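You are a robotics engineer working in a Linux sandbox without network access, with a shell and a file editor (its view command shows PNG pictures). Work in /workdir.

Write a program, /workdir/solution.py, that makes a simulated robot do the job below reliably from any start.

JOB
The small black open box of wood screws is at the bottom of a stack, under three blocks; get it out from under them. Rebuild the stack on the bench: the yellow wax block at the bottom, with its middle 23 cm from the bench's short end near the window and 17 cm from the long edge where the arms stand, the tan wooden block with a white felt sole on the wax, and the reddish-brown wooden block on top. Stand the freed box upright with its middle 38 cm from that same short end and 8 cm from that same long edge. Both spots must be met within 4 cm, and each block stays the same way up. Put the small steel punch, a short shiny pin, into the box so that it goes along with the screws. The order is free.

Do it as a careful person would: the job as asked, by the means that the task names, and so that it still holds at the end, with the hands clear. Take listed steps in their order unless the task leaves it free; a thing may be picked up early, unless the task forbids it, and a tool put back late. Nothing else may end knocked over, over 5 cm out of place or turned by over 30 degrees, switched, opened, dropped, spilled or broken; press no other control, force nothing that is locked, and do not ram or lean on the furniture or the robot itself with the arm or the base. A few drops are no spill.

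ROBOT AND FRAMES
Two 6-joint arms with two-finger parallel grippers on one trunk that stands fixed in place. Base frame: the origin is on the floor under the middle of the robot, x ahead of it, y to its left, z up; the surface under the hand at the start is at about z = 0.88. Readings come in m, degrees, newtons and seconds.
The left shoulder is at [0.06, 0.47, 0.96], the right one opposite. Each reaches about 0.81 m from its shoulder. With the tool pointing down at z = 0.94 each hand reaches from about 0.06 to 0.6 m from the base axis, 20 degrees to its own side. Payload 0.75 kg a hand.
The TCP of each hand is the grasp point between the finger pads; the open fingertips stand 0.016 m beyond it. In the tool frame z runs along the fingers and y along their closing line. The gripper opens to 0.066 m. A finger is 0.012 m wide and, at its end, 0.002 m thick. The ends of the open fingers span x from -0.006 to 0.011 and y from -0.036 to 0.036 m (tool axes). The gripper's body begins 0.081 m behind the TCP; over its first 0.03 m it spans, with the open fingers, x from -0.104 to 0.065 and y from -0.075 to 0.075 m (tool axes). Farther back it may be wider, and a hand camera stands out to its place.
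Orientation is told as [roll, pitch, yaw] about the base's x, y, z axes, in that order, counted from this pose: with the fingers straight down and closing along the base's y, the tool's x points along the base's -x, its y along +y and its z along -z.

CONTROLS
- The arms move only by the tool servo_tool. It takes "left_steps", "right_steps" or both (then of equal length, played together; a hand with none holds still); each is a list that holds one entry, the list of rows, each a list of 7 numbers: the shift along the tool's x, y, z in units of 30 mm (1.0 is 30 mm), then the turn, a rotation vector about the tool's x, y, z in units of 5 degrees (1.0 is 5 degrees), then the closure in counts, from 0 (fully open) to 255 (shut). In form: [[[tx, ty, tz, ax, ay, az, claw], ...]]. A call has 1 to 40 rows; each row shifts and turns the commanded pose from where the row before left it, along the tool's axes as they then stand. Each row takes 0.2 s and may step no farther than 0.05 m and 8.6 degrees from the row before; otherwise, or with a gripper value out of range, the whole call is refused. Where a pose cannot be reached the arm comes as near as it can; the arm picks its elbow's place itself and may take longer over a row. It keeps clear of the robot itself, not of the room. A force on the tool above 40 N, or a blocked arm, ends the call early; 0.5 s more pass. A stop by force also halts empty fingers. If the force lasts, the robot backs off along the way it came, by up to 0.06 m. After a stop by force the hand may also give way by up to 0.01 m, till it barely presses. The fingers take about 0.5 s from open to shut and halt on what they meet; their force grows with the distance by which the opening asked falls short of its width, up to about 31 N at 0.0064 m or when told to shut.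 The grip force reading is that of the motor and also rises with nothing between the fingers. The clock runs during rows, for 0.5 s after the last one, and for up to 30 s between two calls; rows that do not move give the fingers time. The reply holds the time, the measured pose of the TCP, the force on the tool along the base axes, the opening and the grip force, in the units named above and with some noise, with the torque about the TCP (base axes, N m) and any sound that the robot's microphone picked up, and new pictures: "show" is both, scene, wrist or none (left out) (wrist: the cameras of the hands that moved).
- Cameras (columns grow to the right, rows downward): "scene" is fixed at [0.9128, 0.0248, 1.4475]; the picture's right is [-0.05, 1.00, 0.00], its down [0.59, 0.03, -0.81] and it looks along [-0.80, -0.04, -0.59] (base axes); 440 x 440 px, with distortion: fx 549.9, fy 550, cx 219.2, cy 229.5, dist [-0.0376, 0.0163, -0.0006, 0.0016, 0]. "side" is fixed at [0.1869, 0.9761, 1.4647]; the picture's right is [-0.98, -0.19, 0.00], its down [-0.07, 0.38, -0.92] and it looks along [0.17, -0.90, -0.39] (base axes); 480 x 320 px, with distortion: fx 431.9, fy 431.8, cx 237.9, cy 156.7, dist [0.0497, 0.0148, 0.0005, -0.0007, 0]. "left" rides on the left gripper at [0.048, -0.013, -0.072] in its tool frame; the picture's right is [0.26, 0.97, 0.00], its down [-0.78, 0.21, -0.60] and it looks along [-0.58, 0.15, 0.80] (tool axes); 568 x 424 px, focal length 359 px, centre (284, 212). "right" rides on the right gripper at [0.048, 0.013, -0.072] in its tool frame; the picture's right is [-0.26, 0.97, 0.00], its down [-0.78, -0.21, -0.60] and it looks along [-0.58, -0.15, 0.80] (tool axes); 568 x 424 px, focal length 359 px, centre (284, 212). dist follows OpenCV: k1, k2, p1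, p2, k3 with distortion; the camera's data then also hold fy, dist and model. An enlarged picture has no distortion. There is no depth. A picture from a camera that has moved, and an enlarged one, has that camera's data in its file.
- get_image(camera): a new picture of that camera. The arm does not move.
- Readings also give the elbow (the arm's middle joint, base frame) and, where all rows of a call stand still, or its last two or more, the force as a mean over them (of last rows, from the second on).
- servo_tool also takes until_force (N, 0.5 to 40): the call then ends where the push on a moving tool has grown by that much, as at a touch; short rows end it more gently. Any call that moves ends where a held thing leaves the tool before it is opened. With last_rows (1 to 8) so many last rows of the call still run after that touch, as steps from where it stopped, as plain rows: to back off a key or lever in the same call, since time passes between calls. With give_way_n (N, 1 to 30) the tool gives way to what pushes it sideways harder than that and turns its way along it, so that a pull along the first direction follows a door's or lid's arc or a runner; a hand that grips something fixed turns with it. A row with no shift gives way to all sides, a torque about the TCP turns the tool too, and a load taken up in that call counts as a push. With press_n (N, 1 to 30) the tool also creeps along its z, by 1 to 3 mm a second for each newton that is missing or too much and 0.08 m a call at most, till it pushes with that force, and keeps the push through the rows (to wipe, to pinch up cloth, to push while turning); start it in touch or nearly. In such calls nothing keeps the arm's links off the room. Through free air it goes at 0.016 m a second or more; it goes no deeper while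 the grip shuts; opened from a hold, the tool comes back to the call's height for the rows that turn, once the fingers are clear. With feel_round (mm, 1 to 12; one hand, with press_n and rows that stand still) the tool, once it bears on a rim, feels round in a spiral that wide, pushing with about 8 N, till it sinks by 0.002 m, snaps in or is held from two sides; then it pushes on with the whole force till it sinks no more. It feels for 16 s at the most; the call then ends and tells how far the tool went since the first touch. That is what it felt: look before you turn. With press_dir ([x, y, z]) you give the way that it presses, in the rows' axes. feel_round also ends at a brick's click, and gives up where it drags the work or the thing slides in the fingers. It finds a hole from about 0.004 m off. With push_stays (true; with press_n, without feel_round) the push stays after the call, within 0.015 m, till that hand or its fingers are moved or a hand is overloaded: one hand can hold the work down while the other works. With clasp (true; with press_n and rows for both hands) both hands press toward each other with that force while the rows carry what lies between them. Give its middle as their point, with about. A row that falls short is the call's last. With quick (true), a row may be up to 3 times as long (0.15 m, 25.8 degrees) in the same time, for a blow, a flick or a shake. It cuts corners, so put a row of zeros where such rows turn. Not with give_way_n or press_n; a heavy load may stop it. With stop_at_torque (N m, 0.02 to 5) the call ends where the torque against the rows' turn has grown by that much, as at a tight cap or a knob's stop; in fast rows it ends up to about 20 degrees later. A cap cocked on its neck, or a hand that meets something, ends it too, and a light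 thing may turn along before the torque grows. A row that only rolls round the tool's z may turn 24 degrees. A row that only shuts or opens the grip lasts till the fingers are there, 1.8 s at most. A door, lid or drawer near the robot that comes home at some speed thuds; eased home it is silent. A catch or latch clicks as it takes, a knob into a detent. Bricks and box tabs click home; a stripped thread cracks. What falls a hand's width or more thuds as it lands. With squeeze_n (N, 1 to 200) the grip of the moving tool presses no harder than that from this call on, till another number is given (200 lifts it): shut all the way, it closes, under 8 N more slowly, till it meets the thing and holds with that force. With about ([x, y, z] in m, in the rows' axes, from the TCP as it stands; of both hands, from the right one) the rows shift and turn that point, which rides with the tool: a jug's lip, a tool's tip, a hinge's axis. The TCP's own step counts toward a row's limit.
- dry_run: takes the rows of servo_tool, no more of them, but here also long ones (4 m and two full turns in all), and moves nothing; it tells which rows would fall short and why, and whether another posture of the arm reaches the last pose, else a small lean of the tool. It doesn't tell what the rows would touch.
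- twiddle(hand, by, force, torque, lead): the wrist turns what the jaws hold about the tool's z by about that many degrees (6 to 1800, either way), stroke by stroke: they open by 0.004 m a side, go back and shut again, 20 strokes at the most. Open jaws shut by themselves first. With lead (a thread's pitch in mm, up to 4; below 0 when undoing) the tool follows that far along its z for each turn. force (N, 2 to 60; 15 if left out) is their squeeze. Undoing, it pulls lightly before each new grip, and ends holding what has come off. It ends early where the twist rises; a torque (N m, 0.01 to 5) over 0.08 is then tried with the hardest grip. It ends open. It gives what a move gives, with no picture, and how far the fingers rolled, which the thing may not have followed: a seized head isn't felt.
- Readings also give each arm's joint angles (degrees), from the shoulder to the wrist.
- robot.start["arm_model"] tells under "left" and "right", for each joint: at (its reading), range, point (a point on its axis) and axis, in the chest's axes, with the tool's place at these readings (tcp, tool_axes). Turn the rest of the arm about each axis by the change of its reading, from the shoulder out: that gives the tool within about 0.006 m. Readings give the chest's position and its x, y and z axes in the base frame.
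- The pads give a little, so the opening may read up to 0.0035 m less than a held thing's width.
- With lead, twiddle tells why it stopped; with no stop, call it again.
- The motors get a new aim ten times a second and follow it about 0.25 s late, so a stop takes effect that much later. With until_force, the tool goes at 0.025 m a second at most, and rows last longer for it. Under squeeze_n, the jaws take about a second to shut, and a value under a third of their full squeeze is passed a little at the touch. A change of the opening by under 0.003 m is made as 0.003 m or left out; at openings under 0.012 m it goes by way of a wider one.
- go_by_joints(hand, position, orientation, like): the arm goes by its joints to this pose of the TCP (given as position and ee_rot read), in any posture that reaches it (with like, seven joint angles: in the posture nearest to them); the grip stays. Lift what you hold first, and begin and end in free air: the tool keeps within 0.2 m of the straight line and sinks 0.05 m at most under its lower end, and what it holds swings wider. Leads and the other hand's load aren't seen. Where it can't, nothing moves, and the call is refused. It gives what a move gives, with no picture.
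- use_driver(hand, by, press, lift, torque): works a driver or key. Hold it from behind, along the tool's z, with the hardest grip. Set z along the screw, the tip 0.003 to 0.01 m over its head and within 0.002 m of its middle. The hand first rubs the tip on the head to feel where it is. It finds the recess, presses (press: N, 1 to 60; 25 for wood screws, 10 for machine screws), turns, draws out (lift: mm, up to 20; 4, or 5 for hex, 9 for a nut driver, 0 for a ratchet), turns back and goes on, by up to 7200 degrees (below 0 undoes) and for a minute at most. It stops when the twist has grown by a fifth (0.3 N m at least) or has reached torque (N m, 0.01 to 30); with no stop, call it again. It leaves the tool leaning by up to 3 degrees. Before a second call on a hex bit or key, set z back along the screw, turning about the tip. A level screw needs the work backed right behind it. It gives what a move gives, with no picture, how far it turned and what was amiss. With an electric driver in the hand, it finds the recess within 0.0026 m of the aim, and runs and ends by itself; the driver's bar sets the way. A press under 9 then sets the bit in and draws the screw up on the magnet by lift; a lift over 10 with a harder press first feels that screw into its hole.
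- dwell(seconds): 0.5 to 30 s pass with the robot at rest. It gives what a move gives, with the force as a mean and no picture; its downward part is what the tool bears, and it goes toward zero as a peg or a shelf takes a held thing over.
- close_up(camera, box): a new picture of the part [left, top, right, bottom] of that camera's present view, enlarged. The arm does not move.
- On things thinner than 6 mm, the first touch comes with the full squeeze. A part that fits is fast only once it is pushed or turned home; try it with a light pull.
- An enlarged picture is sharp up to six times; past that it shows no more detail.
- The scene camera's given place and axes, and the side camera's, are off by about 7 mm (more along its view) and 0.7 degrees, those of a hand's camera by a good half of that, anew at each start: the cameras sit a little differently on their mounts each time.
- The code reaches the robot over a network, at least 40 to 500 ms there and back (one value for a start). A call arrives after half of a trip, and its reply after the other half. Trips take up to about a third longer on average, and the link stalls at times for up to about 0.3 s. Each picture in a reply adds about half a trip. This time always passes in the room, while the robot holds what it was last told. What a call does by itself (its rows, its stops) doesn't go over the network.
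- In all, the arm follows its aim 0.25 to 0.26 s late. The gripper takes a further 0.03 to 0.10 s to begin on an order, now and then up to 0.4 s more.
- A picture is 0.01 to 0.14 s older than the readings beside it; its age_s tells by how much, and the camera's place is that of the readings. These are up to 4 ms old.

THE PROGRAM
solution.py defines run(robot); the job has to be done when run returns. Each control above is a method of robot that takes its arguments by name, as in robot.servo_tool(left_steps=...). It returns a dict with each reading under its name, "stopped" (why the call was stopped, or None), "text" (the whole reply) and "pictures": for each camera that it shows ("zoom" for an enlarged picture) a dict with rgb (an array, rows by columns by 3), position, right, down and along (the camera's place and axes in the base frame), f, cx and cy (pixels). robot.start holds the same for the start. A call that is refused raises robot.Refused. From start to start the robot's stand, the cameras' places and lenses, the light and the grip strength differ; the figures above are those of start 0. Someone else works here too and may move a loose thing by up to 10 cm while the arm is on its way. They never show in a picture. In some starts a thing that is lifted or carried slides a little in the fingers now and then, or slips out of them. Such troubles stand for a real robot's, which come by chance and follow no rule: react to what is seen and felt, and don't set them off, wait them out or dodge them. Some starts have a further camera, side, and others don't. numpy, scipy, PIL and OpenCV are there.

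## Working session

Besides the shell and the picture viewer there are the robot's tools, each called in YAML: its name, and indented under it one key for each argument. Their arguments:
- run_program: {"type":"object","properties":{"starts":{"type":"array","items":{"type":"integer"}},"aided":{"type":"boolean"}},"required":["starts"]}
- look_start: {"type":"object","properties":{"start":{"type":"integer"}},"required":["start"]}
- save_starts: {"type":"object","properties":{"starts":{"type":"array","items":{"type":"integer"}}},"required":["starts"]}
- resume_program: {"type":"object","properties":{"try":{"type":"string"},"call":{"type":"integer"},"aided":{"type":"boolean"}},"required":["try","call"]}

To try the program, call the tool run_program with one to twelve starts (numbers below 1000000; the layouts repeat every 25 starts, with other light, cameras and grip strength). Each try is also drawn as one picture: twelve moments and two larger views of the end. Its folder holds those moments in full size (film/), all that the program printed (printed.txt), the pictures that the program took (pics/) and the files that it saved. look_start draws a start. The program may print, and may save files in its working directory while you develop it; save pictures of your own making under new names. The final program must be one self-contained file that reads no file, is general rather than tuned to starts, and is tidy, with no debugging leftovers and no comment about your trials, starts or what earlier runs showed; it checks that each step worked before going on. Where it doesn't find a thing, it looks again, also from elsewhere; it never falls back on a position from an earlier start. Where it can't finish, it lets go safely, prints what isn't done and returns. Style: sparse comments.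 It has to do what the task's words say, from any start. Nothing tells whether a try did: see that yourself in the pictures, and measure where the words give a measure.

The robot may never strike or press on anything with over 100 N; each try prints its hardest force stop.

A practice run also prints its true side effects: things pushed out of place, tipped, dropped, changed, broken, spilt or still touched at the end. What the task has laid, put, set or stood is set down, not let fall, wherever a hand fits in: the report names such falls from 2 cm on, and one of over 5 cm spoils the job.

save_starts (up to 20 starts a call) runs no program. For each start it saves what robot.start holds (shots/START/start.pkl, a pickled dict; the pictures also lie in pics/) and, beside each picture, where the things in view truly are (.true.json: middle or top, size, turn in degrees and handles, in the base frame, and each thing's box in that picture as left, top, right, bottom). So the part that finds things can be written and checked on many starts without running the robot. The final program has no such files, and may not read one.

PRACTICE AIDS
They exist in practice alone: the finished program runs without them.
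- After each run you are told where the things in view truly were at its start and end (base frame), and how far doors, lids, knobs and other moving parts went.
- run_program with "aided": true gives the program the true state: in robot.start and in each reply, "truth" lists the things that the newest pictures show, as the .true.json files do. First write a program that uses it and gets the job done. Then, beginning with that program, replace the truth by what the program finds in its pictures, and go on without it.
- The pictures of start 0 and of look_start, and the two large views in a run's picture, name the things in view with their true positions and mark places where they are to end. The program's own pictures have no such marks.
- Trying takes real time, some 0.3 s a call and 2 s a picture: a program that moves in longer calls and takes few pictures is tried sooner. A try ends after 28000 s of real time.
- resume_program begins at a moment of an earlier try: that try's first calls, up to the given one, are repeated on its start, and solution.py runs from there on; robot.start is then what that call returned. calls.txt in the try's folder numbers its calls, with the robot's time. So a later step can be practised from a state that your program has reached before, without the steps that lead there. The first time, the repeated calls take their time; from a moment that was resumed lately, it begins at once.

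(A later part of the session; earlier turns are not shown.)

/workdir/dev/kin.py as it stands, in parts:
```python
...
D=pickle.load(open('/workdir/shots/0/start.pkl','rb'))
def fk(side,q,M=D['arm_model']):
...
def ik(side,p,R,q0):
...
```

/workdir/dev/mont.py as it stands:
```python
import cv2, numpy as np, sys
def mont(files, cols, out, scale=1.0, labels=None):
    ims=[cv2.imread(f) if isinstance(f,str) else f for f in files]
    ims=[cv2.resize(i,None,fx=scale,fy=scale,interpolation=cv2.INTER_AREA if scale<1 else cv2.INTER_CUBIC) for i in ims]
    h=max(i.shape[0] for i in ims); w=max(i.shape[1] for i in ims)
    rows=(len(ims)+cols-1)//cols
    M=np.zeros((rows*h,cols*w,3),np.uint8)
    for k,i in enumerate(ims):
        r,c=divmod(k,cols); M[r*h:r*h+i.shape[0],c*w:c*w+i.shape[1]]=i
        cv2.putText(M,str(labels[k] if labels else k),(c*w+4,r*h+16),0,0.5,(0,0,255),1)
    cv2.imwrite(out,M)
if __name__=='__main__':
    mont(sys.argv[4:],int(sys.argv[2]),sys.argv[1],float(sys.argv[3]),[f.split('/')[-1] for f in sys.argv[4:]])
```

run_program:
  starts: [0]
  aided: true

```text
start 0: the program ran to its end; ended at 42 s after 24 calls; force stops 0; side effects: none; picture: runs/003_start0/film.png
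truly, at the start (base frame, m): beeswax block middle [0.48, 0.03, 0.985], turned -90.0 degrees; assembly end top [0.625, 0.295, 0.88], turned -90.0 degrees; waxing block middle [0.48, 0.03, 0.961], turned -90.0 degrees; cherry block middle [0.48, 0.03, 0.94], turned -90.0 degrees; box of wood screws middle [0.48, 0.03, 0.906], turned 0.0 degrees; centre punch middle [0.404, 0.15, 0.885], turned -90.0 degrees; near stile middle [0.59, 0.008, 0.885], turned 180.0 degrees
truly, at the end (base frame, m): beeswax block middle [0.48, 0.03, 0.985], turned -90.0 degrees; assembly end top [0.625, 0.295, 0.88], turned -90.0 degrees; waxing block middle [0.48, 0.03, 0.961], turned -90.0 degrees; cherry block middle [0.48, 0.03, 0.94], turned -90.0 degrees; box of wood screws middle [0.48, 0.03, 0.906], turned 0.0 degrees; centre punch middle [0.404, 0.15, 0.885], turned -90.0 degrees; near stile middle [0.59, 0.008, 0.885], turned 180.0 degrees; grooved top rail middle [0.745, -0.201, 0.885], turned 180.0 degrees; middle stile middle [0.745, 0.012, 0.885], turned -180.0 degrees; bench brush middle [0.75, -0.295, 0.919], turned 0.0 degrees
.31, -0.19, -0.23]
right_opening: 0.066
right_grip_force: 0.1
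right_joint angles: [34.5, 32.3, 0.0, 55.2, 29.6, 73.6, -59.1]
right_elbow: [0.234, -0.3509, 1.1819]
right joints allow a turn about the tool's z of: [230.0, -110.0]
chest position: [0.0, -0.0001, 0.9599]
chest axes: [[1.0, 0.0, 0.0], [0.0, 1.0, 0.0], [0.0, 0.0, 1.0]]
zero [ 0.4804 -0.0666  1.0305] [0.4, -34.8, 89.8] 14.7
zero [ 0.4806 -0.0666  1.0307] [0.4, -34.9, 89.8] 15.7
zero [ 0.4808 -0.0666  1.0308] [0.4, -34.9, 89.8] 16.7
n3 want [ 0.48 -0.04  1.02] [  0. -35.  90.] got [ 0.4809 -0.043   1.0186] [0.0, -34.9, 90.1] err [ 0.9 -3.  -1.4] [-0.1 -0.   0.1] None [-21.2, -17.1, -6.4] [36.6, 36.2, 0.0, 50.9, 28.8, 72.7, -57.3]
n4 want [ 0.4  -0.14  1.08] [  0. -35.  90.] got [ 0.4048 -0.1353  1.071 ] [0.3, -34.6, 89.7] err [ 4.8  4.7 -9. ] [-0.4  0.2 -0.1] None [14.9, 12.1, 4.5] [32.7, 10.0, 0.0, 81.9, 30.5, 70.7, -63.0]
n5 want [ 0.4  -0.14  1.08] [0. 0. 0.] got [ 0.3953 -0.144   1.09  ] [1.0, -0.7, 0.3] err [-4.7 -4.  10. ] [ 1.  -0.7  0.3] None [-17.8, -16.9, -13.3] [44.1, 23.4, 0.0, 51.5, 0.2, 103.9, 43.8]
n6 want [ 0.4  -0.14  1.08] [  0.   0. -60.] got [ 0.3996 -0.1403  1.0801] [-0.3, -0.1, -60.1] err [-0.4 -0.3  0.1] [-0.2  0.2 -0.1] None [-16.8, -15.9, -12.0] [44.2, 25.7, 0.0, 49.7, 0.0, 104.9, 104.2]
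f1 want [ 0.42 -0.1   1.08] [  0.  35. -90.] got [ 0.4242 -0.0965  1.0665] [-0.9, 33.6, -90.0] err [  4.2   3.5 -13.5] [-1.4  0.7  0.5] None [18.8, 13.9, 7.1] [35.6, 18.5, 0.0, 70.1, 28.7, 73.1, 121.3]
f2 want [ 0.48 -0.04  1.06] [  0.  35. -90.] got [ 0.4771 -0.0469  1.0749] [0.6, 36.3, -90.3] err [-2.9 -6.9 14.9] [ 1.3 -0.5 -0.6] None [-23.9, -18.1, -12.7] [36.4, 35.2, 0.0, 42.3, 28.4, 79.6, 127.4]
f3 want [0.48 0.   1.03] [  0.  35. -90.] got [0.4814 0.0021 1.0295] [0.2, 34.9, -89.8] err [ 1.4  2.1 -0.5] [-0.1 -0.2  0.1] None [-24.4, -22.4, -9.8] [40.4, 47.8, 0.0, 27.6, 26.1, 81.2, 131.6]
f4 want [ 0.445 -0.115  1.06 ] [  0.  35. -90.] got [ 0.4472 -0.1096  1.0469] [-1.2, 34.1, -90.6] err [  2.2   5.4 -13.1] [-0.9  1.   0.1] None [20.0, 12.2, 5.9] [32.5, 20.8, 0.0, 70.5, 30.3, 72.0, 117.5]
f5 want [ 0.445 -0.115  0.93 ] [  0.  35. -90.] got [ 0.4447 -0.1143  0.949 ] [1.8, 36.0, -89.0] err [-0.3  0.7 19. ] [ 1.  -1.5 -0. ] None [3.5, 2.8, 7.5] [32.0, 22.1, 0.0, 88.4, 37.2, 53.7, 103.2]
f6 want [ 0.445 -0.115  1.06 ] [  0.  35. -90.] got [ 0.4462 -0.1167  1.0358] [-2.3, 34.0, -91.2] err [  1.2  -1.7 -24.2] [-1.   1.9  0.1] None [-2.7, -0.7, -9.8] [31.6, 20.5, 0.0, 73.0, 31.3, 71.4, 115.9]
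```

```bash
cd /workdir/runs/003_start0; ls . pics; cat printed.txt | cut -c1-260; cat calls.txt | head
```

```text
.:
calls.txt
film
film.png
log.pkl
pics
printed.txt
solution.py

pics:
000_left.json
000_left.png
000_right.json
000_right.png
000_scene.json
000_scene.png
000_side.json
000_side.png
001_zoom.json
001_zoom.png
002_zoom.json
002_zoom.png
006_right.json
006_right.png
011_right.json
011_right.png
011_scene.json
011_scene.png
015_right.json
015_right.png
015_scene.json
015_scene.png
017_right.json
017_right.png
019_right.json
019_right.png
020_right.json
020_right.png
020_scene.json
020_scene.png
021_right.json
021_right.png
021_scene.json
021_scene.png
022_right.json
022_right.png
022_scene.json
022_scene.png
023_right.json
023_right.png
024_right.json
024_right.png
024_scene.json
024_scene.png
025_side.json
025_side.png
zero [ 0.2633 -0.1222  1.1178] [-0.7, 0.4, 0.0] 1.9
zero [ 0.2633 -0.1222  1.1178] [-0.7, 0.4, 0.0] 2.9
zero [ 0.2633 -0.1222  1.1178] [-0.7, 0.4, 0.0] 3.9
time: 3.9
left_position: [0.2623, 0.1231, 1.1188]
left_ee_rot: [0.4, 0.2, 0.0]
left_wrist_force: [1.4, -0.8, 0.7]
left_mean force: [0.26, -0.24, 0.97]
left_torque: [0.06, -0.02, 0.0]
left_opening: 0.066
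left_grip_force: 0.0
left_joint angles: [59.8, 10.3, 0.0, 65.4, 0.0, 104.8, 59.7]
left_elbow: [0.1169, 0.373, 1.244]
right_position: [0.2633, -0.1222, 1.1178]
right_ee_rot: [-0.7, 0.4, 0.0]
right_wrist_force: [0.5, 0.7, 0.8]
right_mean force: [0.11, 0.92, 0.94]
right_torque: [-0.02, -0.11, -0.03]
right_opening: 0.066
right_grip_force: 0.0
right_joint angles: [59.7, 10.9, 0.0, 64.9, 0.0, 105.1, 59.6]
right_elbow: [0.1179, -0.3711, 1.243]
right joints allow a turn about the tool's z of: [110.0, -230.0]
chest position: [0.0, -0.0001, 0.9599]
chest axes: [[1.0, 0.0, 0.0], [0.0, 1.0, 0.0], [0.0, 0.0, 1.0]]
n1 want [ 0.4 -0.1  1.1] [  0. -35.  90.] got [ 0.3971 -0.1028  1.1008] [0.1, -35.1, 89.6] err [-2.9 -2.8  0.8] [ 0.1  0.1 -0.3] None [-14.1, -9.8, -8.8] [36.8, 12.2, 0.0, 73.2, 28.5, 73.8, -55.8]
zero [ 0.3977 -0.1028  1.1006] [0.1, -35.3, 89.8] 9.2
zero [ 0.3978 -0.1028  1.1008] [0.1, -35.3, 89.8] 10.2
zero [ 0.398  -0.1027  1.101 ] [0.1, -35.3, 89.8] 11.3
n2 want [ 0.48 -0.07  1.03] [  0. -35.  90.] got [ 0.4795 -0.0669  1.0308] [0.5, -34.8, 89.7] err [-0.5  3.1  0.8] [-0.2  0.4 -0. ] None [-22.6, -14.4, -8.4] [34.5, 32.3, 0.0, 55.2, 29.6, 73.6, -59.1]
time: 13.3
left_position: [0.2621, 0.123, 1.1187]
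left_ee_rot: [0.4, 0.2, 0.0]
left_wrist_force: [0.2, -1.6, 0.4]
left_torque: [0.03, 0.0, -0.03]
left_opening: 0.066
left_grip_force: 0.0
left_joint angles: [59.8, 10.3, 0.0, 65.4, 0.0, 104.8, 59.7]
left_elbow: [0.1169, 0.373, 1.244]
right_position: [0.4795, -0.0669, 1.0308]
right_ee_rot: [0.5, -34.8, 89.7]
right_wrist_force: [-22.6, -14.4, -8.4]
right_torque: [0.31, -0.19, -0.23]
right_opening: 0.066
right_grip_force: 0.1
right_joint angles: [34.5, 32.3, 0.0, 55.2, 29.6, 73.6, -59.1]
right_elbow: [0.234, -0.3509, 1.1819]
right joints allow a turn about the tool's z of: [230.0, -110.0]
chest position: [0.0, -0.0001, 0.9599]
chest axes: [[1.0, 0.0, 0.0], [0.0, 1.0, 0.0], [0.0, 0.0, 1.0]]
zero [ 0.4804 -0.0666  1.0305] [0.4, -34.8, 89.8] 14.7
zero [ 0.4806 -0.0666  1.0307] [0.4, -34.9, 89.8] 15.7
zero [ 0.4808 -0.0666  1.0308] [0.4, -34.9, 89.8] 16.7
n3 want [ 0.48 -0.04  1.02] [  0. -35.  90.] got [ 0.4809 -0.043   1.0186] [0.0, -34.9, 90.1] err [ 0.9 -3.  -1.4] [-0.1 -0.   0.1] None [-21.2, -17.1, -6.4] [36.6, 36.2, 0.0, 50.9, 28.8, 72.7, -57.3]
n4 want [ 0.4  -0.14  1.08] [  0. -35.  90.] got [ 0.4048 -0.1353  1.071 ] [0.3, -34.6, 89.7] err [ 4.8  4.7 -9. ] [-0.4  0.2 -0.1] None [14.9, 12.1, 4.5] [32.7, 10.0, 0.0, 81.9, 30.5, 70.7, -63.0]
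n5 want [ 0.4  -0.14  1.08] [0. 0. 0.] got [ 0.3953 -0.144   1.09  ] [1.0, -0.7, 0.3] err [-4.7 -4.  10. ] [ 1.  -0.7  0.3] None [-17.8, -16.9, -13.3] [44.1, 23.4, 0.0, 51.5, 0.2, 103.9, 43.8]
n6 want [ 0.4  -0.14  1.08] [  0.   0. -60.] got [ 0.3996 -0.1403  1.0801] [-0.3, -0.1, -60.1] err [-0.4 -0.3  0.1] [-0.2  0.2 -0.1] None [-16.8, -15.9, -12.0] [44.2, 25.7, 0.0, 49.7, 0.0, 104.9, 104.2]
f1 want [ 0.42 -0.1   1.08] [  0.  35. -90.] got [ 0.4242 -0.0965  1.0665] [-0.9, 33.6, -90.0] err [  4.2   3.5 -13.5] [-1.4  0.7  0.5] None [18.8, 13.9, 7.1] [35.6, 18.5, 0.0, 70.1, 28.7, 73.1, 121.3]
f2 want [ 0.48 -0.04  1.06] [  0.  35. -90.] got [ 0.4771 -0.0469  1.0749] [0.6, 36.3, -90.3] err [-2.9 -6.9 14.9] [ 1.3 -0.5 -0.6] None [-23.9, -18.1, -12.7] [36.4, 35.2, 0.0, 42.3, 28.4, 79.6, 127.4]
f3 want [0.48 0.   1.03] [  0.  35. -90.] got [0.4814 0.0021 1.0295] [0.2, 34.9, -89.8] err [ 1.4  2.1 -0.5] [-0.1 -0.2  0.1] None [-24.4, -22.4, -9.8] [40.4, 47.8, 0.0, 27.6, 26.1, 81.2, 131.6]
f4 want [ 0.445 -0.115  1.06 ] [  0.  35. -90.] got [ 0.4472 -0.1096  1.0469] [-1.2, 34.1, -90.6] err [  2.2   5.4 -13.1] [-0.9  1.   0.1] None [20.0, 12.2, 5.9] [32.5, 20.8, 0.0, 70.5, 30.3, 72.0, 117.5]
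f5 want [ 0.445 -0.115  0.93 ] [  0.  35. -90.] got [ 0.4447 -0.1143  0.949 ] [1.8, 36.0, -89.0] err [-0.3  0.7 19. ] [ 1.  -1.5 -0. ] None [3.5, 2.8, 7.5] [32.0, 22.1, 0.0, 88.4, 37.2, 53.7, 103.2]
f6 want [ 0.445 -0.115  1.06 ] [  0.  35. -90.] got [ 0.4462 -0.1167  1.0358] [-2.3, 34.0, -91.2] err [  1.2  -1.7 -24.2] [-1.   1.9  0.1] None [-2.7, -0.7, -9.8] [31.6, 20.5, 0.0, 73.0, 31.3, 71.4, 115.9]
1 0.2 s close_up
2 0.7 s close_up
3 1.9 s servo_tool
4 2.9 s servo_tool
5 3.9 s servo_tool
6 8.0 s servo_tool
7 9.2 s servo_tool
8 10.2 s servo_tool
9 11.3 s servo_tool
10 13.3 s servo_tool
```

```bash
cd /workdir/runs/003_start0/pics; python3 ../../../dev/mont.py /workdir/dev/o.png 2 1 001_zoom.png 002_zoom.png; python3 ../../../dev/mont.py /workdir/dev/o2.png 4 0.8 011_right.png 015_right.png 015_scene.png 019_right.png 020_right.png 021_right.png 022_right.png 022_scene.png 023_right.png 024_right.png 024_scene.png 025_side.png; cat 001_zoom.json
```

```text
{"position": [0.9128, 0.0248, 1.4475], "right": [-0.0502, 0.9987, 0.0], "down": [0.5921, 0.0298, -0.8053], "along": [-0.8043, -0.0404, -0.5929], "f": 1502.8, "cx": 80.5, "cy": -159.2, "age_s": 0.079}
```

View /workdir/dev/o.png

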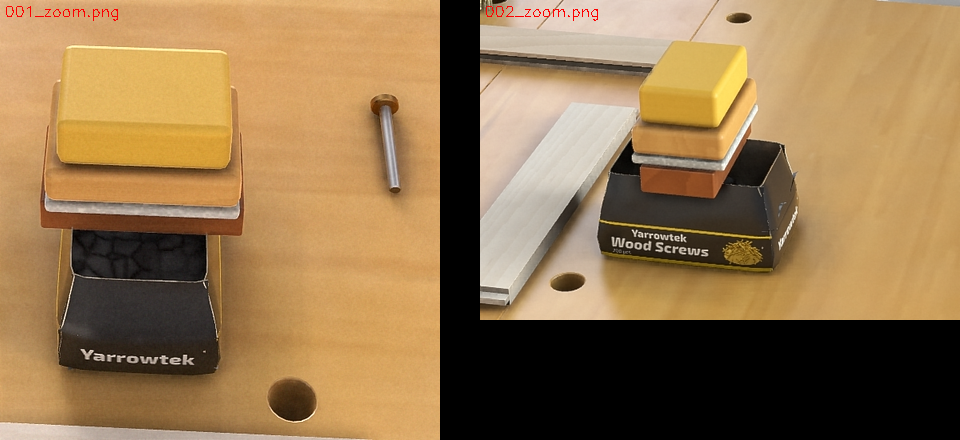

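View /workdir/dev/o2.png

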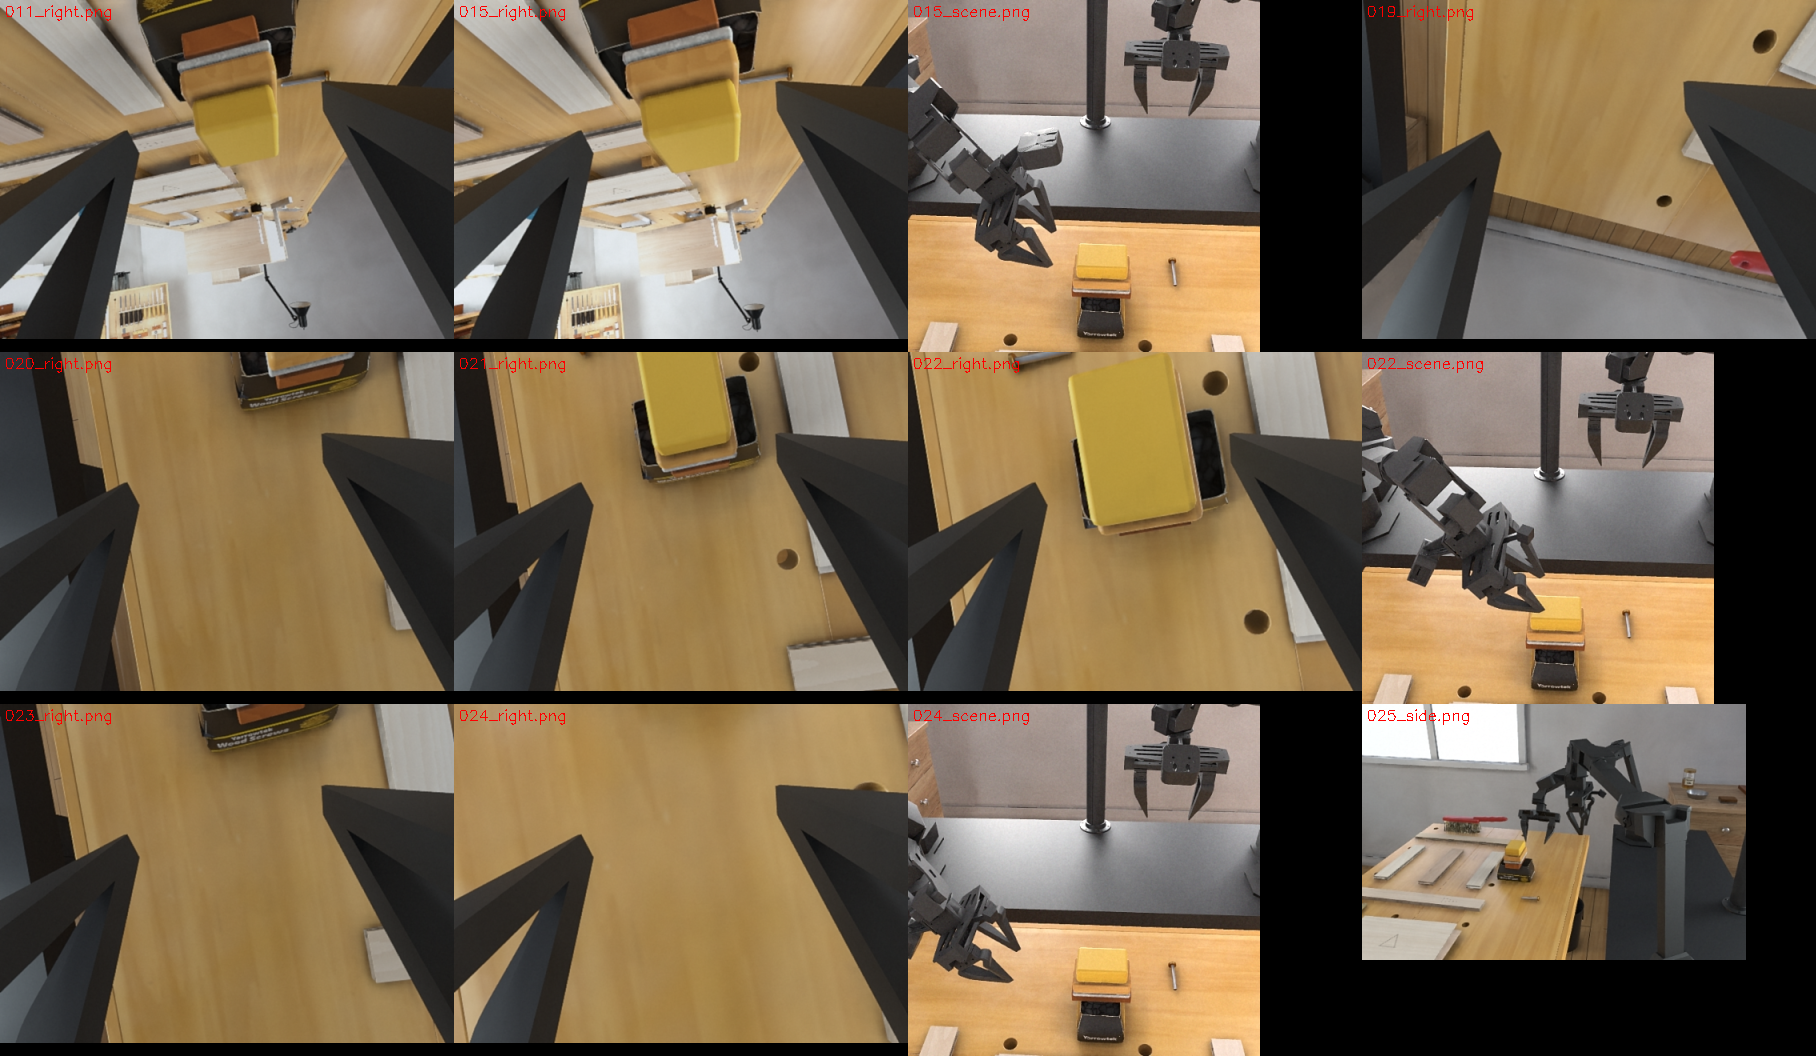

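```bash
cd /workdir; cat > dev/base0.py <<'E'
import pickle
import numpy as np
from scipy.spatial.transform import Rotation as Rot
R0=np.diag([-1.,1,-1])
def tool(head,tilt,flip=False):
    R=Rot.from_euler('z',head,degrees=True).as_matrix()@Rot.from_euler('y',-tilt,degrees=True).as_matrix()@R0
    return R@np.diag([-1.,-1,1]) if flip else R
def rpy(R): return Rot.from_matrix(R@R0.T).as_euler('xyz',degrees=True)
def mat(e): return Rot.from_euler('xyz',e,degrees=True).as_matrix()@R0
LOG=[]
class A:
    def __init__(s,robot,side):
        s.robot,s.side=robot,side; s.claw=0; s.read(robot.start); s.cp,s.cR=s.p.copy(),s.R.copy()
    def read(s,r):
        s.r=r; s.p=np.array(r[s.side+'_position']); s.R=mat(r[s.side+'_ee_rot'])
    def rows(s,p0,R0_,p,R,step=0.02,ang=6):
        w=Rot.from_matrix(R0_.T@R).as_rotvec()
        n=int(max(1,np.ceil(np.linalg.norm(p-p0)/step),np.ceil(np.degrees(np.linalg.norm(w))/ang)))
        out=[]
        for i in range(n):
            Ri=R0_@Rot.from_rotvec(w*i/n).as_matrix()
            out.append(list(Ri.T@(p-p0)/n/0.03)+list(np.degrees(w)/n/5)+[s.claw])
        return out
    def go(s,p,R=None,tag='',show=None,step=0.02,rest=2,**k):
        p=np.array(p,float); R=s.cR if R is None else R
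        rows=s.rows(s.cp,s.cR,p,R,step)+[[0]*6+[s.claw]]*rest
        if show: k['show']=show
        r=s.robot.servo_tool(**{s.side+'_steps':[rows]},**k); s.read(r)
        s.cp,s.cR=p,R
        if r['stopped']: print(tag,r['stopped'])
        LOG.append(dict(tag=tag,side=s.side,cp=p,cR=R,r=r))
        return r
E
cat dev/base0.py - > solution.py <<'E'
def run(robot):
    rng=np.random.default_rng(1)
    for side,sg in(('right',1),('left',-1)):
        a=A(robot,side); home=(a.cp.copy(),a.cR.copy())
        R=tool(90,35,True) if sg>0 else tool(0,15)
        if sg>0:
            a.go([0.38,-0.14,1.10],tool(0,0)); a.go([0.38,-0.14,1.10],tool(-90,0))
        for c in ([0.46,-0.03,1.05],[0.44,-0.13,0.97]) if sg>0 else ([0.45,0.10,1.06],[0.36,0.17,0.96]):
            c=np.array(c)
            a.go(c,R,'c')
            for k in range(24):
                a.go(c+rng.uniform(-.022,.022,3),Rot.from_rotvec(rng.normal(0,0.04,3)).as_matrix()@R,'r')
            a.go(c+[0,0,0.02],R)
            for k in range(14): a.go(a.cp+[0,0,-0.003],R,'dz')
            for k in range(14): a.go(a.cp+[0,0,0.003],R,'uz')
        a.go([0.36,-0.2*sg,1.10],R)
    pickle.dump((robot.start['arm_model'],LOG),open('log.pkl','wb'))
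E
```

```text
(no output)
```

run_program:
  starts: [0,27]

```text
start 0: the program ran to its end; ended at 348 s after 220 calls; force stops 0; side effects: none; picture: runs/004_start0/film.png
truly, at the start (base frame, m): beeswax block middle [0.48, 0.03, 0.985], turned -90.0 degrees; assembly end top [0.625, 0.295, 0.88], turned -90.0 degrees; waxing block middle [0.48, 0.03, 0.961], turned -90.0 degrees; cherry block middle [0.48, 0.03, 0.94], turned -90.0 degrees; box of wood screws middle [0.48, 0.03, 0.906], turned 0.0 degrees; centre punch middle [0.404, 0.15, 0.885], turned -90.0 degrees; near stile middle [0.59, 0.008, 0.885], turned 180.0 degrees
truly, at the end (base frame, m): beeswax block middle [0.48, 0.03, 0.985], turned -90.0 degrees; assembly end top [0.625, 0.295, 0.88], turned -90.0 degrees; waxing block middle [0.48, 0.03, 0.961], turned -90.0 degrees; cherry block middle [0.48, 0.03, 0.94], turned -90.0 degrees; box of wood screws middle [0.48, 0.03, 0.906], turned 0.0 degrees; centre punch middle [0.462, 0.102, 0.885], turned 124.0 degrees; near stile middle [0.59, 0.008, 0.885], turned 180.0 degrees; back panel insert middle [0.655, 0.415, 0.9], turned -1.0 degrees; back panel insert middle [0.671, 0.403, 0.903], turned 2.0 degrees; drying sticker middle [0.585, 0.515, 0.889], turned -90.0 degrees; grooved bottom rail middle [0.745, 0.211, 0.885], turned -180.0 degrees; grooved top rail middle [0.745, -0.201, 0.885], turned 180.0 degrees

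start 27: the program ran to its end; ended at 301 s after 220 calls; force stops 0; side effects: none; picture: runs/004_start27/film.png
truly, at the start (base frame, m): beeswax block middle [0.43, -0.02, 0.985], turned -90.0 degrees; assembly end top [0.575, 0.245, 0.88], turned -90.0 degrees; waxing block middle [0.43, -0.02, 0.961], turned -90.0 degrees; cherry block middle [0.43, -0.02, 0.94], turned -90.0 degrees; box of wood screws middle [0.43, -0.02, 0.906], turned 0.0 degrees; centre punch middle [0.354, 0.1, 0.885], turned -90.0 degrees; near stile middle [0.54, -0.043, 0.885], turned 180.0 degrees
truly, at the end (base frame, m): beeswax block middle [0.43, -0.02, 0.985], turned -90.0 degrees; assembly end top [0.575, 0.245, 0.88], turned -90.0 degrees; waxing block middle [0.43, -0.02, 0.961], turned -90.0 degrees; cherry block middle [0.43, -0.02, 0.94], turned -90.0 degrees; box of wood screws middle [0.43, -0.02, 0.906], turned 0.0 degrees; centre punch middle [0.354, 0.1, 0.885], turned -90.0 degrees; near stile middle [0.54, -0.043, 0.885], turned 180.0 degrees; back panel insert middle [0.605, 0.365, 0.9], turned -1.0 degrees; back panel insert middle [0.621, 0.353, 0.903], turned 2.0 degrees; drying sticker middle [0.535, 0.465, 0.889], turned -90.0 degrees; grooved bottom rail middle [0.695, 0.161, 0.885], turned 180.0 degrees; grooved top rail middle [0.695, -0.251, 0.885], turned 180.0 degrees; middle stile middle [0.695, -0.038, 0.885], turned 180.0 degrees; bench brush middle [0.7, -0.345, 0.919], turned 0.0 degrees; drying sticker middle [0.66, 0.465, 0.889], turned -90.0 degrees
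```

```bash
cd /workdir/dev; cat > lag.py <<'E'
import pickle,sys, numpy as np, kin
from kin import *
np.set_printoptions(precision=2,suppress=True,linewidth=170)
M,L=pickle.load(open(sys.argv[1],'rb'))
kin.D['arm_model'].update(M)
idx=[0,1,3,4,5,6]
def jac(side,q):
    p,R,_=fk(side,q); J=[]
    for i in idx:
        d=np.array(q,float); d[i]+=0.01; a,b,_=fk(side,d)
        J.append(np.r_[a-p,Rot.from_matrix(b@R.T).as_rotvec()]/np.radians(0.01))
    return np.array(J).T
prev={}
out=[]
for e in L:
    s=e['side']; r=e['r']; q=np.array(r[s+'_joint angles'])
    p=np.array(r[s+'_position']); R=Rot.from_euler('xyz',r[s+'_ee_rot'],degrees=True).as_matrix()@R0
    qm,_=ik(s,p,R,q); qc,er=ik(s,e['cp'],e['cR'],q)
    tau=jac(s,q).T@np.r_[r.get(s+'_mean force',r[s+'_wrist_force']),r[s+'_torque']]
    if s in prev:
        out.append((s,e['tag'],(qm-prev[s])[idx],(qc-qm)[idx],tau,p-e['cp'],q[idx],(qm-q)[idx]))
    prev[s]=qm
pickle.dump(out,open(sys.argv[2],'wb'))
for o in out[int(sys.argv[3]):int(sys.argv[4])]: print(o[1],'dq',o[2],'lag',o[3],'tau',o[4],np.round(o[5]*1000,1))
E
python3 lag.py ../runs/004_start0/log.pkl l0.pkl 14 56;python3 lag.py ../runs/004_start27/log.pkl l1.pkl 0 0
cat > plot.py <<'E'
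import numpy as np, cv2
def scatter(series,w=300,h=240,title=''):
    im=np.full((h,w,3),255,np.uint8)
    X=np.concatenate([s[0] for s in series]); Y=np.concatenate([s[1] for s in series])
    x0,x1,y0,y1=X.min(),X.max(),Y.min(),Y.max()
    f=lambda x,y:(int(10+(x-x0)/(x1-x0+1e-9)*(w-20)),int(h-10-(y-y0)/(y1-y0+1e-9)*(h-40)))
    cv2.line(im,f(x0,0),f(x1,0),(200,)*3); cv2.line(im,f(0,y0),f(0,y1),(200,)*3)
    for k,(x,y) in enumerate(series):
        for a,b in zip(x,y): cv2.circle(im,f(a,b),2,[(255,0,0),(0,0,255),(0,160,0),(0,0,0),(200,0,200),(0,160,200)][k%6],-1)
    cv2.putText(im,f'{title} x[{x0:.1f},{x1:.1f}] y[{y0:.2f},{y1:.2f}]',(18,14),0,0.4,(0,0,0))
    return im
E
python3 -c "
import pickle,numpy as np
from plot import *; from mont import mont
O=[pickle.load(open(f,'rb')) for f in('l0.pkl','l1.pkl')]
ims=[]
for a,b in((2,3),(3,4)):
  for j in range(6):
    ims.append(scatter([(np.clip([o[a][j] for o in L if o[0]==s],-4,4),np.array([o[b][j] for o in L if o[0]==s])) for L in O for s in('right','left')],title=str(j)))
mont(ims,6,'o.png')
"
```

```text
r dq [  0.24 -10.49  30.28   0.86 -20.48  -8.03] lag [ 0.37 -1.91  0.27 -0.49 -0.35  0.38] tau [-2.73 -1.15 -6.3   0.43 -5.16  0.05] [  3.1  -0.2 -17.6]
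r dq [-0.02  2.13 -9.16 -3.53  4.23  1.19] lag [ 0.1   0.36 -0.51 -0.5  -0.18  0.3 ] tau [ 2.39  3.06  6.85 -0.33  5.33  0.03] [-2.1 -1.   0.8]
r dq [ 1.54 -0.1   3.39  2.75  2.02 -0.64] lag [ 0.32 -1.39 -0.29 -0.12  0.52  0.25] tau [-2.48 -1.34 -6.02  0.21 -5.64 -0.01] [  4.4  -0.4 -15.3]
r dq [-0.92 -3.47  7.2  -0.77 -3.94  3.47] lag [ 0.03 -1.59 -0.18 -0.37  0.24  0.44] tau [-2.21 -1.27 -6.42  0.56 -5.32 -0.03] [  1.    1.8 -16.4]
r dq [ -1.99   2.83 -13.18   0.69   8.69  -5.55] lag [-0.04  0.47 -0.86  0.11  0.33 -0.16] tau [ 2.57  2.61  6.35 -0.54  5.33  0.  ] [-1.2 -0.9 -0.5]
r dq [ 2.18  0.24  2.51 -2.32 -6.81  4.91] lag [ 0.29  0.24 -0.04 -0.36  0.18  0.46] tau [-1.12 -3.48 -3.75  0.46 -1.87 -0.01] [ 1.7 -1.3  3. ]
r dq [-1.61 -2.58  9.97  3.84 -0.18 -8.33] lag [ 0.02 -1.77 -0.18 -0.28  0.44  0.13] tau [-2.21 -0.94 -6.14  0.38 -5.29 -0.04] [  2.    2.1 -18. ]
r dq [ 0.72 -1.96  0.44 -0.74 -0.87  0.81] lag [ 0.39 -1.44 -0.53 -0.61  0.2   0.51] tau [-2.4  -0.42 -4.25  0.15 -4.01  0.01] [  2.8  -0.7 -16.7]
r dq [ -1.61  13.11 -25.17   1.88  13.48  10.73] lag [-0.01 -0.29  0.42  0.08 -0.35  0.15] tau [ 3.28  3.35  6.18 -0.37  5.91 -0.01] [ 0.1 -0.1 -1. ]
r dq [  1.44 -10.55  21.2   -3.36  -9.83  -8.68] lag [ 0.26 -2.22  0.51 -0.48 -0.1   0.31] tau [-2.71 -1.46 -6.42  0.44 -5.34  0.01] [  4.    1.8 -18.3]
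r dq [  0.66   9.25 -23.35  -3.25   9.97   9.22] lag [ 0.37  0.05 -0.49 -0.58  0.3   0.61] tau [ 2.24  3.7   6.46 -0.19  6.13 -0.01] [ 1.7 -1.3 -1.4]
r dq [ -3.28 -10.56  25.4    7.74 -11.74 -11.67] lag [ 0.04 -1.88  0.4   0.   -0.45 -0.09] tau [-2.43 -1.3  -6.2   0.5  -5.12  0.  ] [  1.9   1.3 -16.8]
 dq [  2.15   4.03 -14.93  -4.34   8.66   7.28] lag [ 0.34  0.35 -0.67 -0.56  0.28  0.44] tau [ 2.38  3.14  6.62 -0.35  5.69  0.02] [ 0.7 -1.8  0.5]
dz dq [ 0.01  0.    0.09  0.02 -0.23 -0.04] lag [ 0.33  0.12  0.21 -0.52 -0.16  0.14] tau [-1.04 -2.89 -2.93  0.4  -1.51  0.04] [ 1.1 -1.4  3.2]
dz dq [ 0.03  0.08  0.67 -0.06 -0.51 -0.39] lag [ 0.3  -0.16  0.48 -0.39 -0.31  0.18] tau [-1.3  -3.52 -4.    0.43 -2.36  0.04] [ 1.6 -1.1  1.6]
dz dq [ 0.03 -0.01  0.39 -0.01 -0.39 -0.06] lag [ 0.28 -0.33  0.99 -0.3  -0.56 -0.09] tau [-1.4  -3.71 -4.11  0.43 -2.35  0.03] [ 1.9 -0.7  2.7]
dz dq [-0.02 -0.07  1.37  0.03 -0.95 -0.44] lag [ 0.29 -0.43  0.49 -0.26 -0.23  0.02] tau [-1.66 -3.27 -4.37  0.3  -2.87  0.05] [ 2.4 -0.8 -1.1]
dz dq [-0.01  0.11  0.46  0.05 -0.36 -0.28] lag [ 0.3  -0.69  0.88 -0.23 -0.48 -0.03] tau [-1.88 -3.25 -4.64  0.26 -3.13  0.02] [ 2.8 -0.6 -1.7]
dz dq [-0.   -0.07  1.71  0.18 -0.96 -0.62] lag [ 0.31 -0.76 -0.02 -0.34 -0.12  0.27] tau [-1.96 -2.93 -5.46  0.3  -4.1  -0.02] [ 2.2 -0.9 -7.5]
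dz dq [ 0.01 -0.02  0.45  0.01 -0.61 -0.19] lag [ 0.3  -0.87  0.33 -0.27 -0.11  0.14] tau [-2.08 -2.84 -5.2   0.22 -3.86 -0.05] [ 3.  -0.4 -6.5]
dz dq [ 0.04 -0.02  0.7   0.09 -0.44 -0.38] lag [ 0.26 -0.96  0.4  -0.27 -0.25  0.2 ] tau [-1.73 -2.77 -5.3   0.41 -3.95  0.02] [ 2.5 -0.2 -7.2]
dz dq [-0.02 -0.07  0.98  0.13 -0.63 -0.38] lag [ 0.28 -1.    0.17 -0.32 -0.21  0.27] tau [-1.97 -2.51 -5.53  0.37 -4.26 -0.02] [ 2.3 -0.5 -8.9]
dz dq [ 0.   -0.01  0.73  0.06 -0.68 -0.26] lag [ 0.28 -1.07  0.17 -0.29 -0.09  0.22] tau [-1.98 -2.36 -5.59  0.36 -4.4  -0.01] [ 2.7 -0.3 -9.6]
dz dq [ 0.03 -0.08  0.91  0.08 -0.6  -0.37] lag [ 0.25 -1.07 -0.03 -0.29 -0.05  0.29] tau [-2.16 -2.31 -5.65  0.32 -4.43 -0.01] [  2.2  -0.4 -10.8]
dz dq [-0.01  0.04  0.29 -0.01 -0.37 -0.15] lag [ 0.26 -1.18  0.37 -0.19 -0.23  0.13] tau [-2.17 -2.35 -5.62  0.3  -4.35 -0.01] [ 2.8 -0.3 -9.7]
dz dq [-0.01 -0.03  0.38  0.11 -0.39 -0.28] lag [ 0.27 -1.2   0.66 -0.21 -0.38  0.11] tau [-2.19 -2.22 -5.32  0.26 -4.1  -0.02] [ 3.  -0.1 -8.2]
dz dq [ 0.04 -0.06  0.92  0.09 -0.64 -0.38] lag [ 0.23 -1.19  0.39 -0.21 -0.27  0.2 ] tau [-2.19 -2.41 -5.71  0.35 -4.34  0.  ] [ 2.4 -0.1 -9.7]
uz dq [-0.02 -0.02  0.04  0.07  0.07 -0.05] lag [ 0.25 -1.12 -0.31 -0.37  0.19  0.54] tau [-0.68  1.38 -0.19 -0.3  -1.12 -0.03] [  2.1  -0.3 -12.7]
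uz dq [ 0.01 -0.06  0.01 -0.06  0.47  0.31] lag [ 0.24 -1.01 -0.99 -0.4   0.26  0.54] tau [ 0.67  4.07  4.13 -0.7   1.84 -0.02] [  0.7  -1.2 -15.8]
uz dq [-0.03  0.02 -0.8   0.1   0.63  0.21] lag [ 0.26 -0.96 -0.88 -0.59  0.18  0.63] tau [ 1.11  4.19  4.86 -0.66  2.55  0.01] [  0.6  -0.9 -14.4]
uz dq [ 0.    0.01 -0.71 -0.08  0.47  0.34] lag [ 0.26 -0.89 -0.88 -0.6   0.26  0.6 ] tau [ 1.02  4.19  5.07 -0.72  2.81 -0.04] [  0.8  -0.7 -13.6]
uz dq [ 0.03 -0.12 -0.18 -0.09  0.2   0.27] lag [ 0.23 -0.69 -1.43 -0.6   0.63  0.64] tau [ 0.99  4.17  4.86 -0.65  2.6   0.03] [  0.4  -0.8 -14.6]
uz dq [-0.01  0.09 -1.2  -0.09  0.9   0.26] lag [ 0.24 -0.68 -0.98 -0.6   0.31  0.69] tau [ 1.4   4.19  5.39 -0.58  3.19  0.01] [  0.5  -0.7 -12. ]
uz dq [ 0.01  0.03 -1.06 -0.14  0.74  0.43] lag [ 0.23 -0.59 -0.69 -0.54  0.15  0.57] tau [ 1.67  3.97  5.66 -0.55  3.68 -0.02] [ 0.6 -0.6 -9.5]
uz dq [ 0.   -0.07 -0.81 -0.03  0.54  0.32] lag [ 0.23 -0.4  -0.67 -0.58  0.21  0.57] tau [ 1.84  4.01  6.06 -0.57  4.12  0.04] [ 0.5 -0.5 -7.3]
uz dq [-0.01  0.   -0.54 -0.06  0.48  0.25] lag [ 0.24 -0.27 -0.95 -0.6   0.33  0.64] tau [ 1.88  3.84  5.9  -0.53  4.1   0.01] [ 0.3 -0.8 -7.5]
uz dq [-0.01  0.06 -0.87 -0.07  0.58  0.38] lag [ 0.25 -0.17 -0.93 -0.61  0.36  0.59] tau [ 2.14  3.76  6.24 -0.48  4.57 -0.01] [ 0.4 -0.8 -6.3]
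uz dq [ 0.02 -0.02 -0.94 -0.12  0.67  0.4 ] lag [ 0.23  0.02 -0.86 -0.56  0.32  0.52] tau [ 2.32  3.63  6.45 -0.44  4.96 -0.02] [ 0.1 -0.9 -4. ]
uz dq [-0.02  0.1  -1.06  0.    0.82  0.25] lag [ 0.25  0.11 -0.7  -0.63  0.14  0.6 ] tau [ 2.18  3.68  6.78 -0.54  5.36 -0.  ] [-0.2 -1.1 -2.2]
uz dq [-0.02  0.01 -0.9  -0.04  0.51  0.39] lag [ 0.28  0.3  -0.74 -0.65  0.29  0.55] tau [ 2.38  3.7   7.08 -0.45  5.8   0.01] [ 0.  -1.2 -0.3]
uz dq [ 0.05  0.14 -1.04 -0.16  0.7   0.48] lag [ 0.22  0.39 -0.68 -0.55  0.26  0.41] tau [ 2.58  3.7   7.26 -0.45  6.12 -0.04] [-0.3 -1.1  0.8]
c dq [ -8.16 -14.08  45.18   8.67 -21.04 -24.39] lag [-0.07 -1.64 -0.07 -0.69  0.04  0.66] tau [-1.58  0.07 -4.98  0.58 -3.41 -0.07] [ -1.    2.  -13.6]
```

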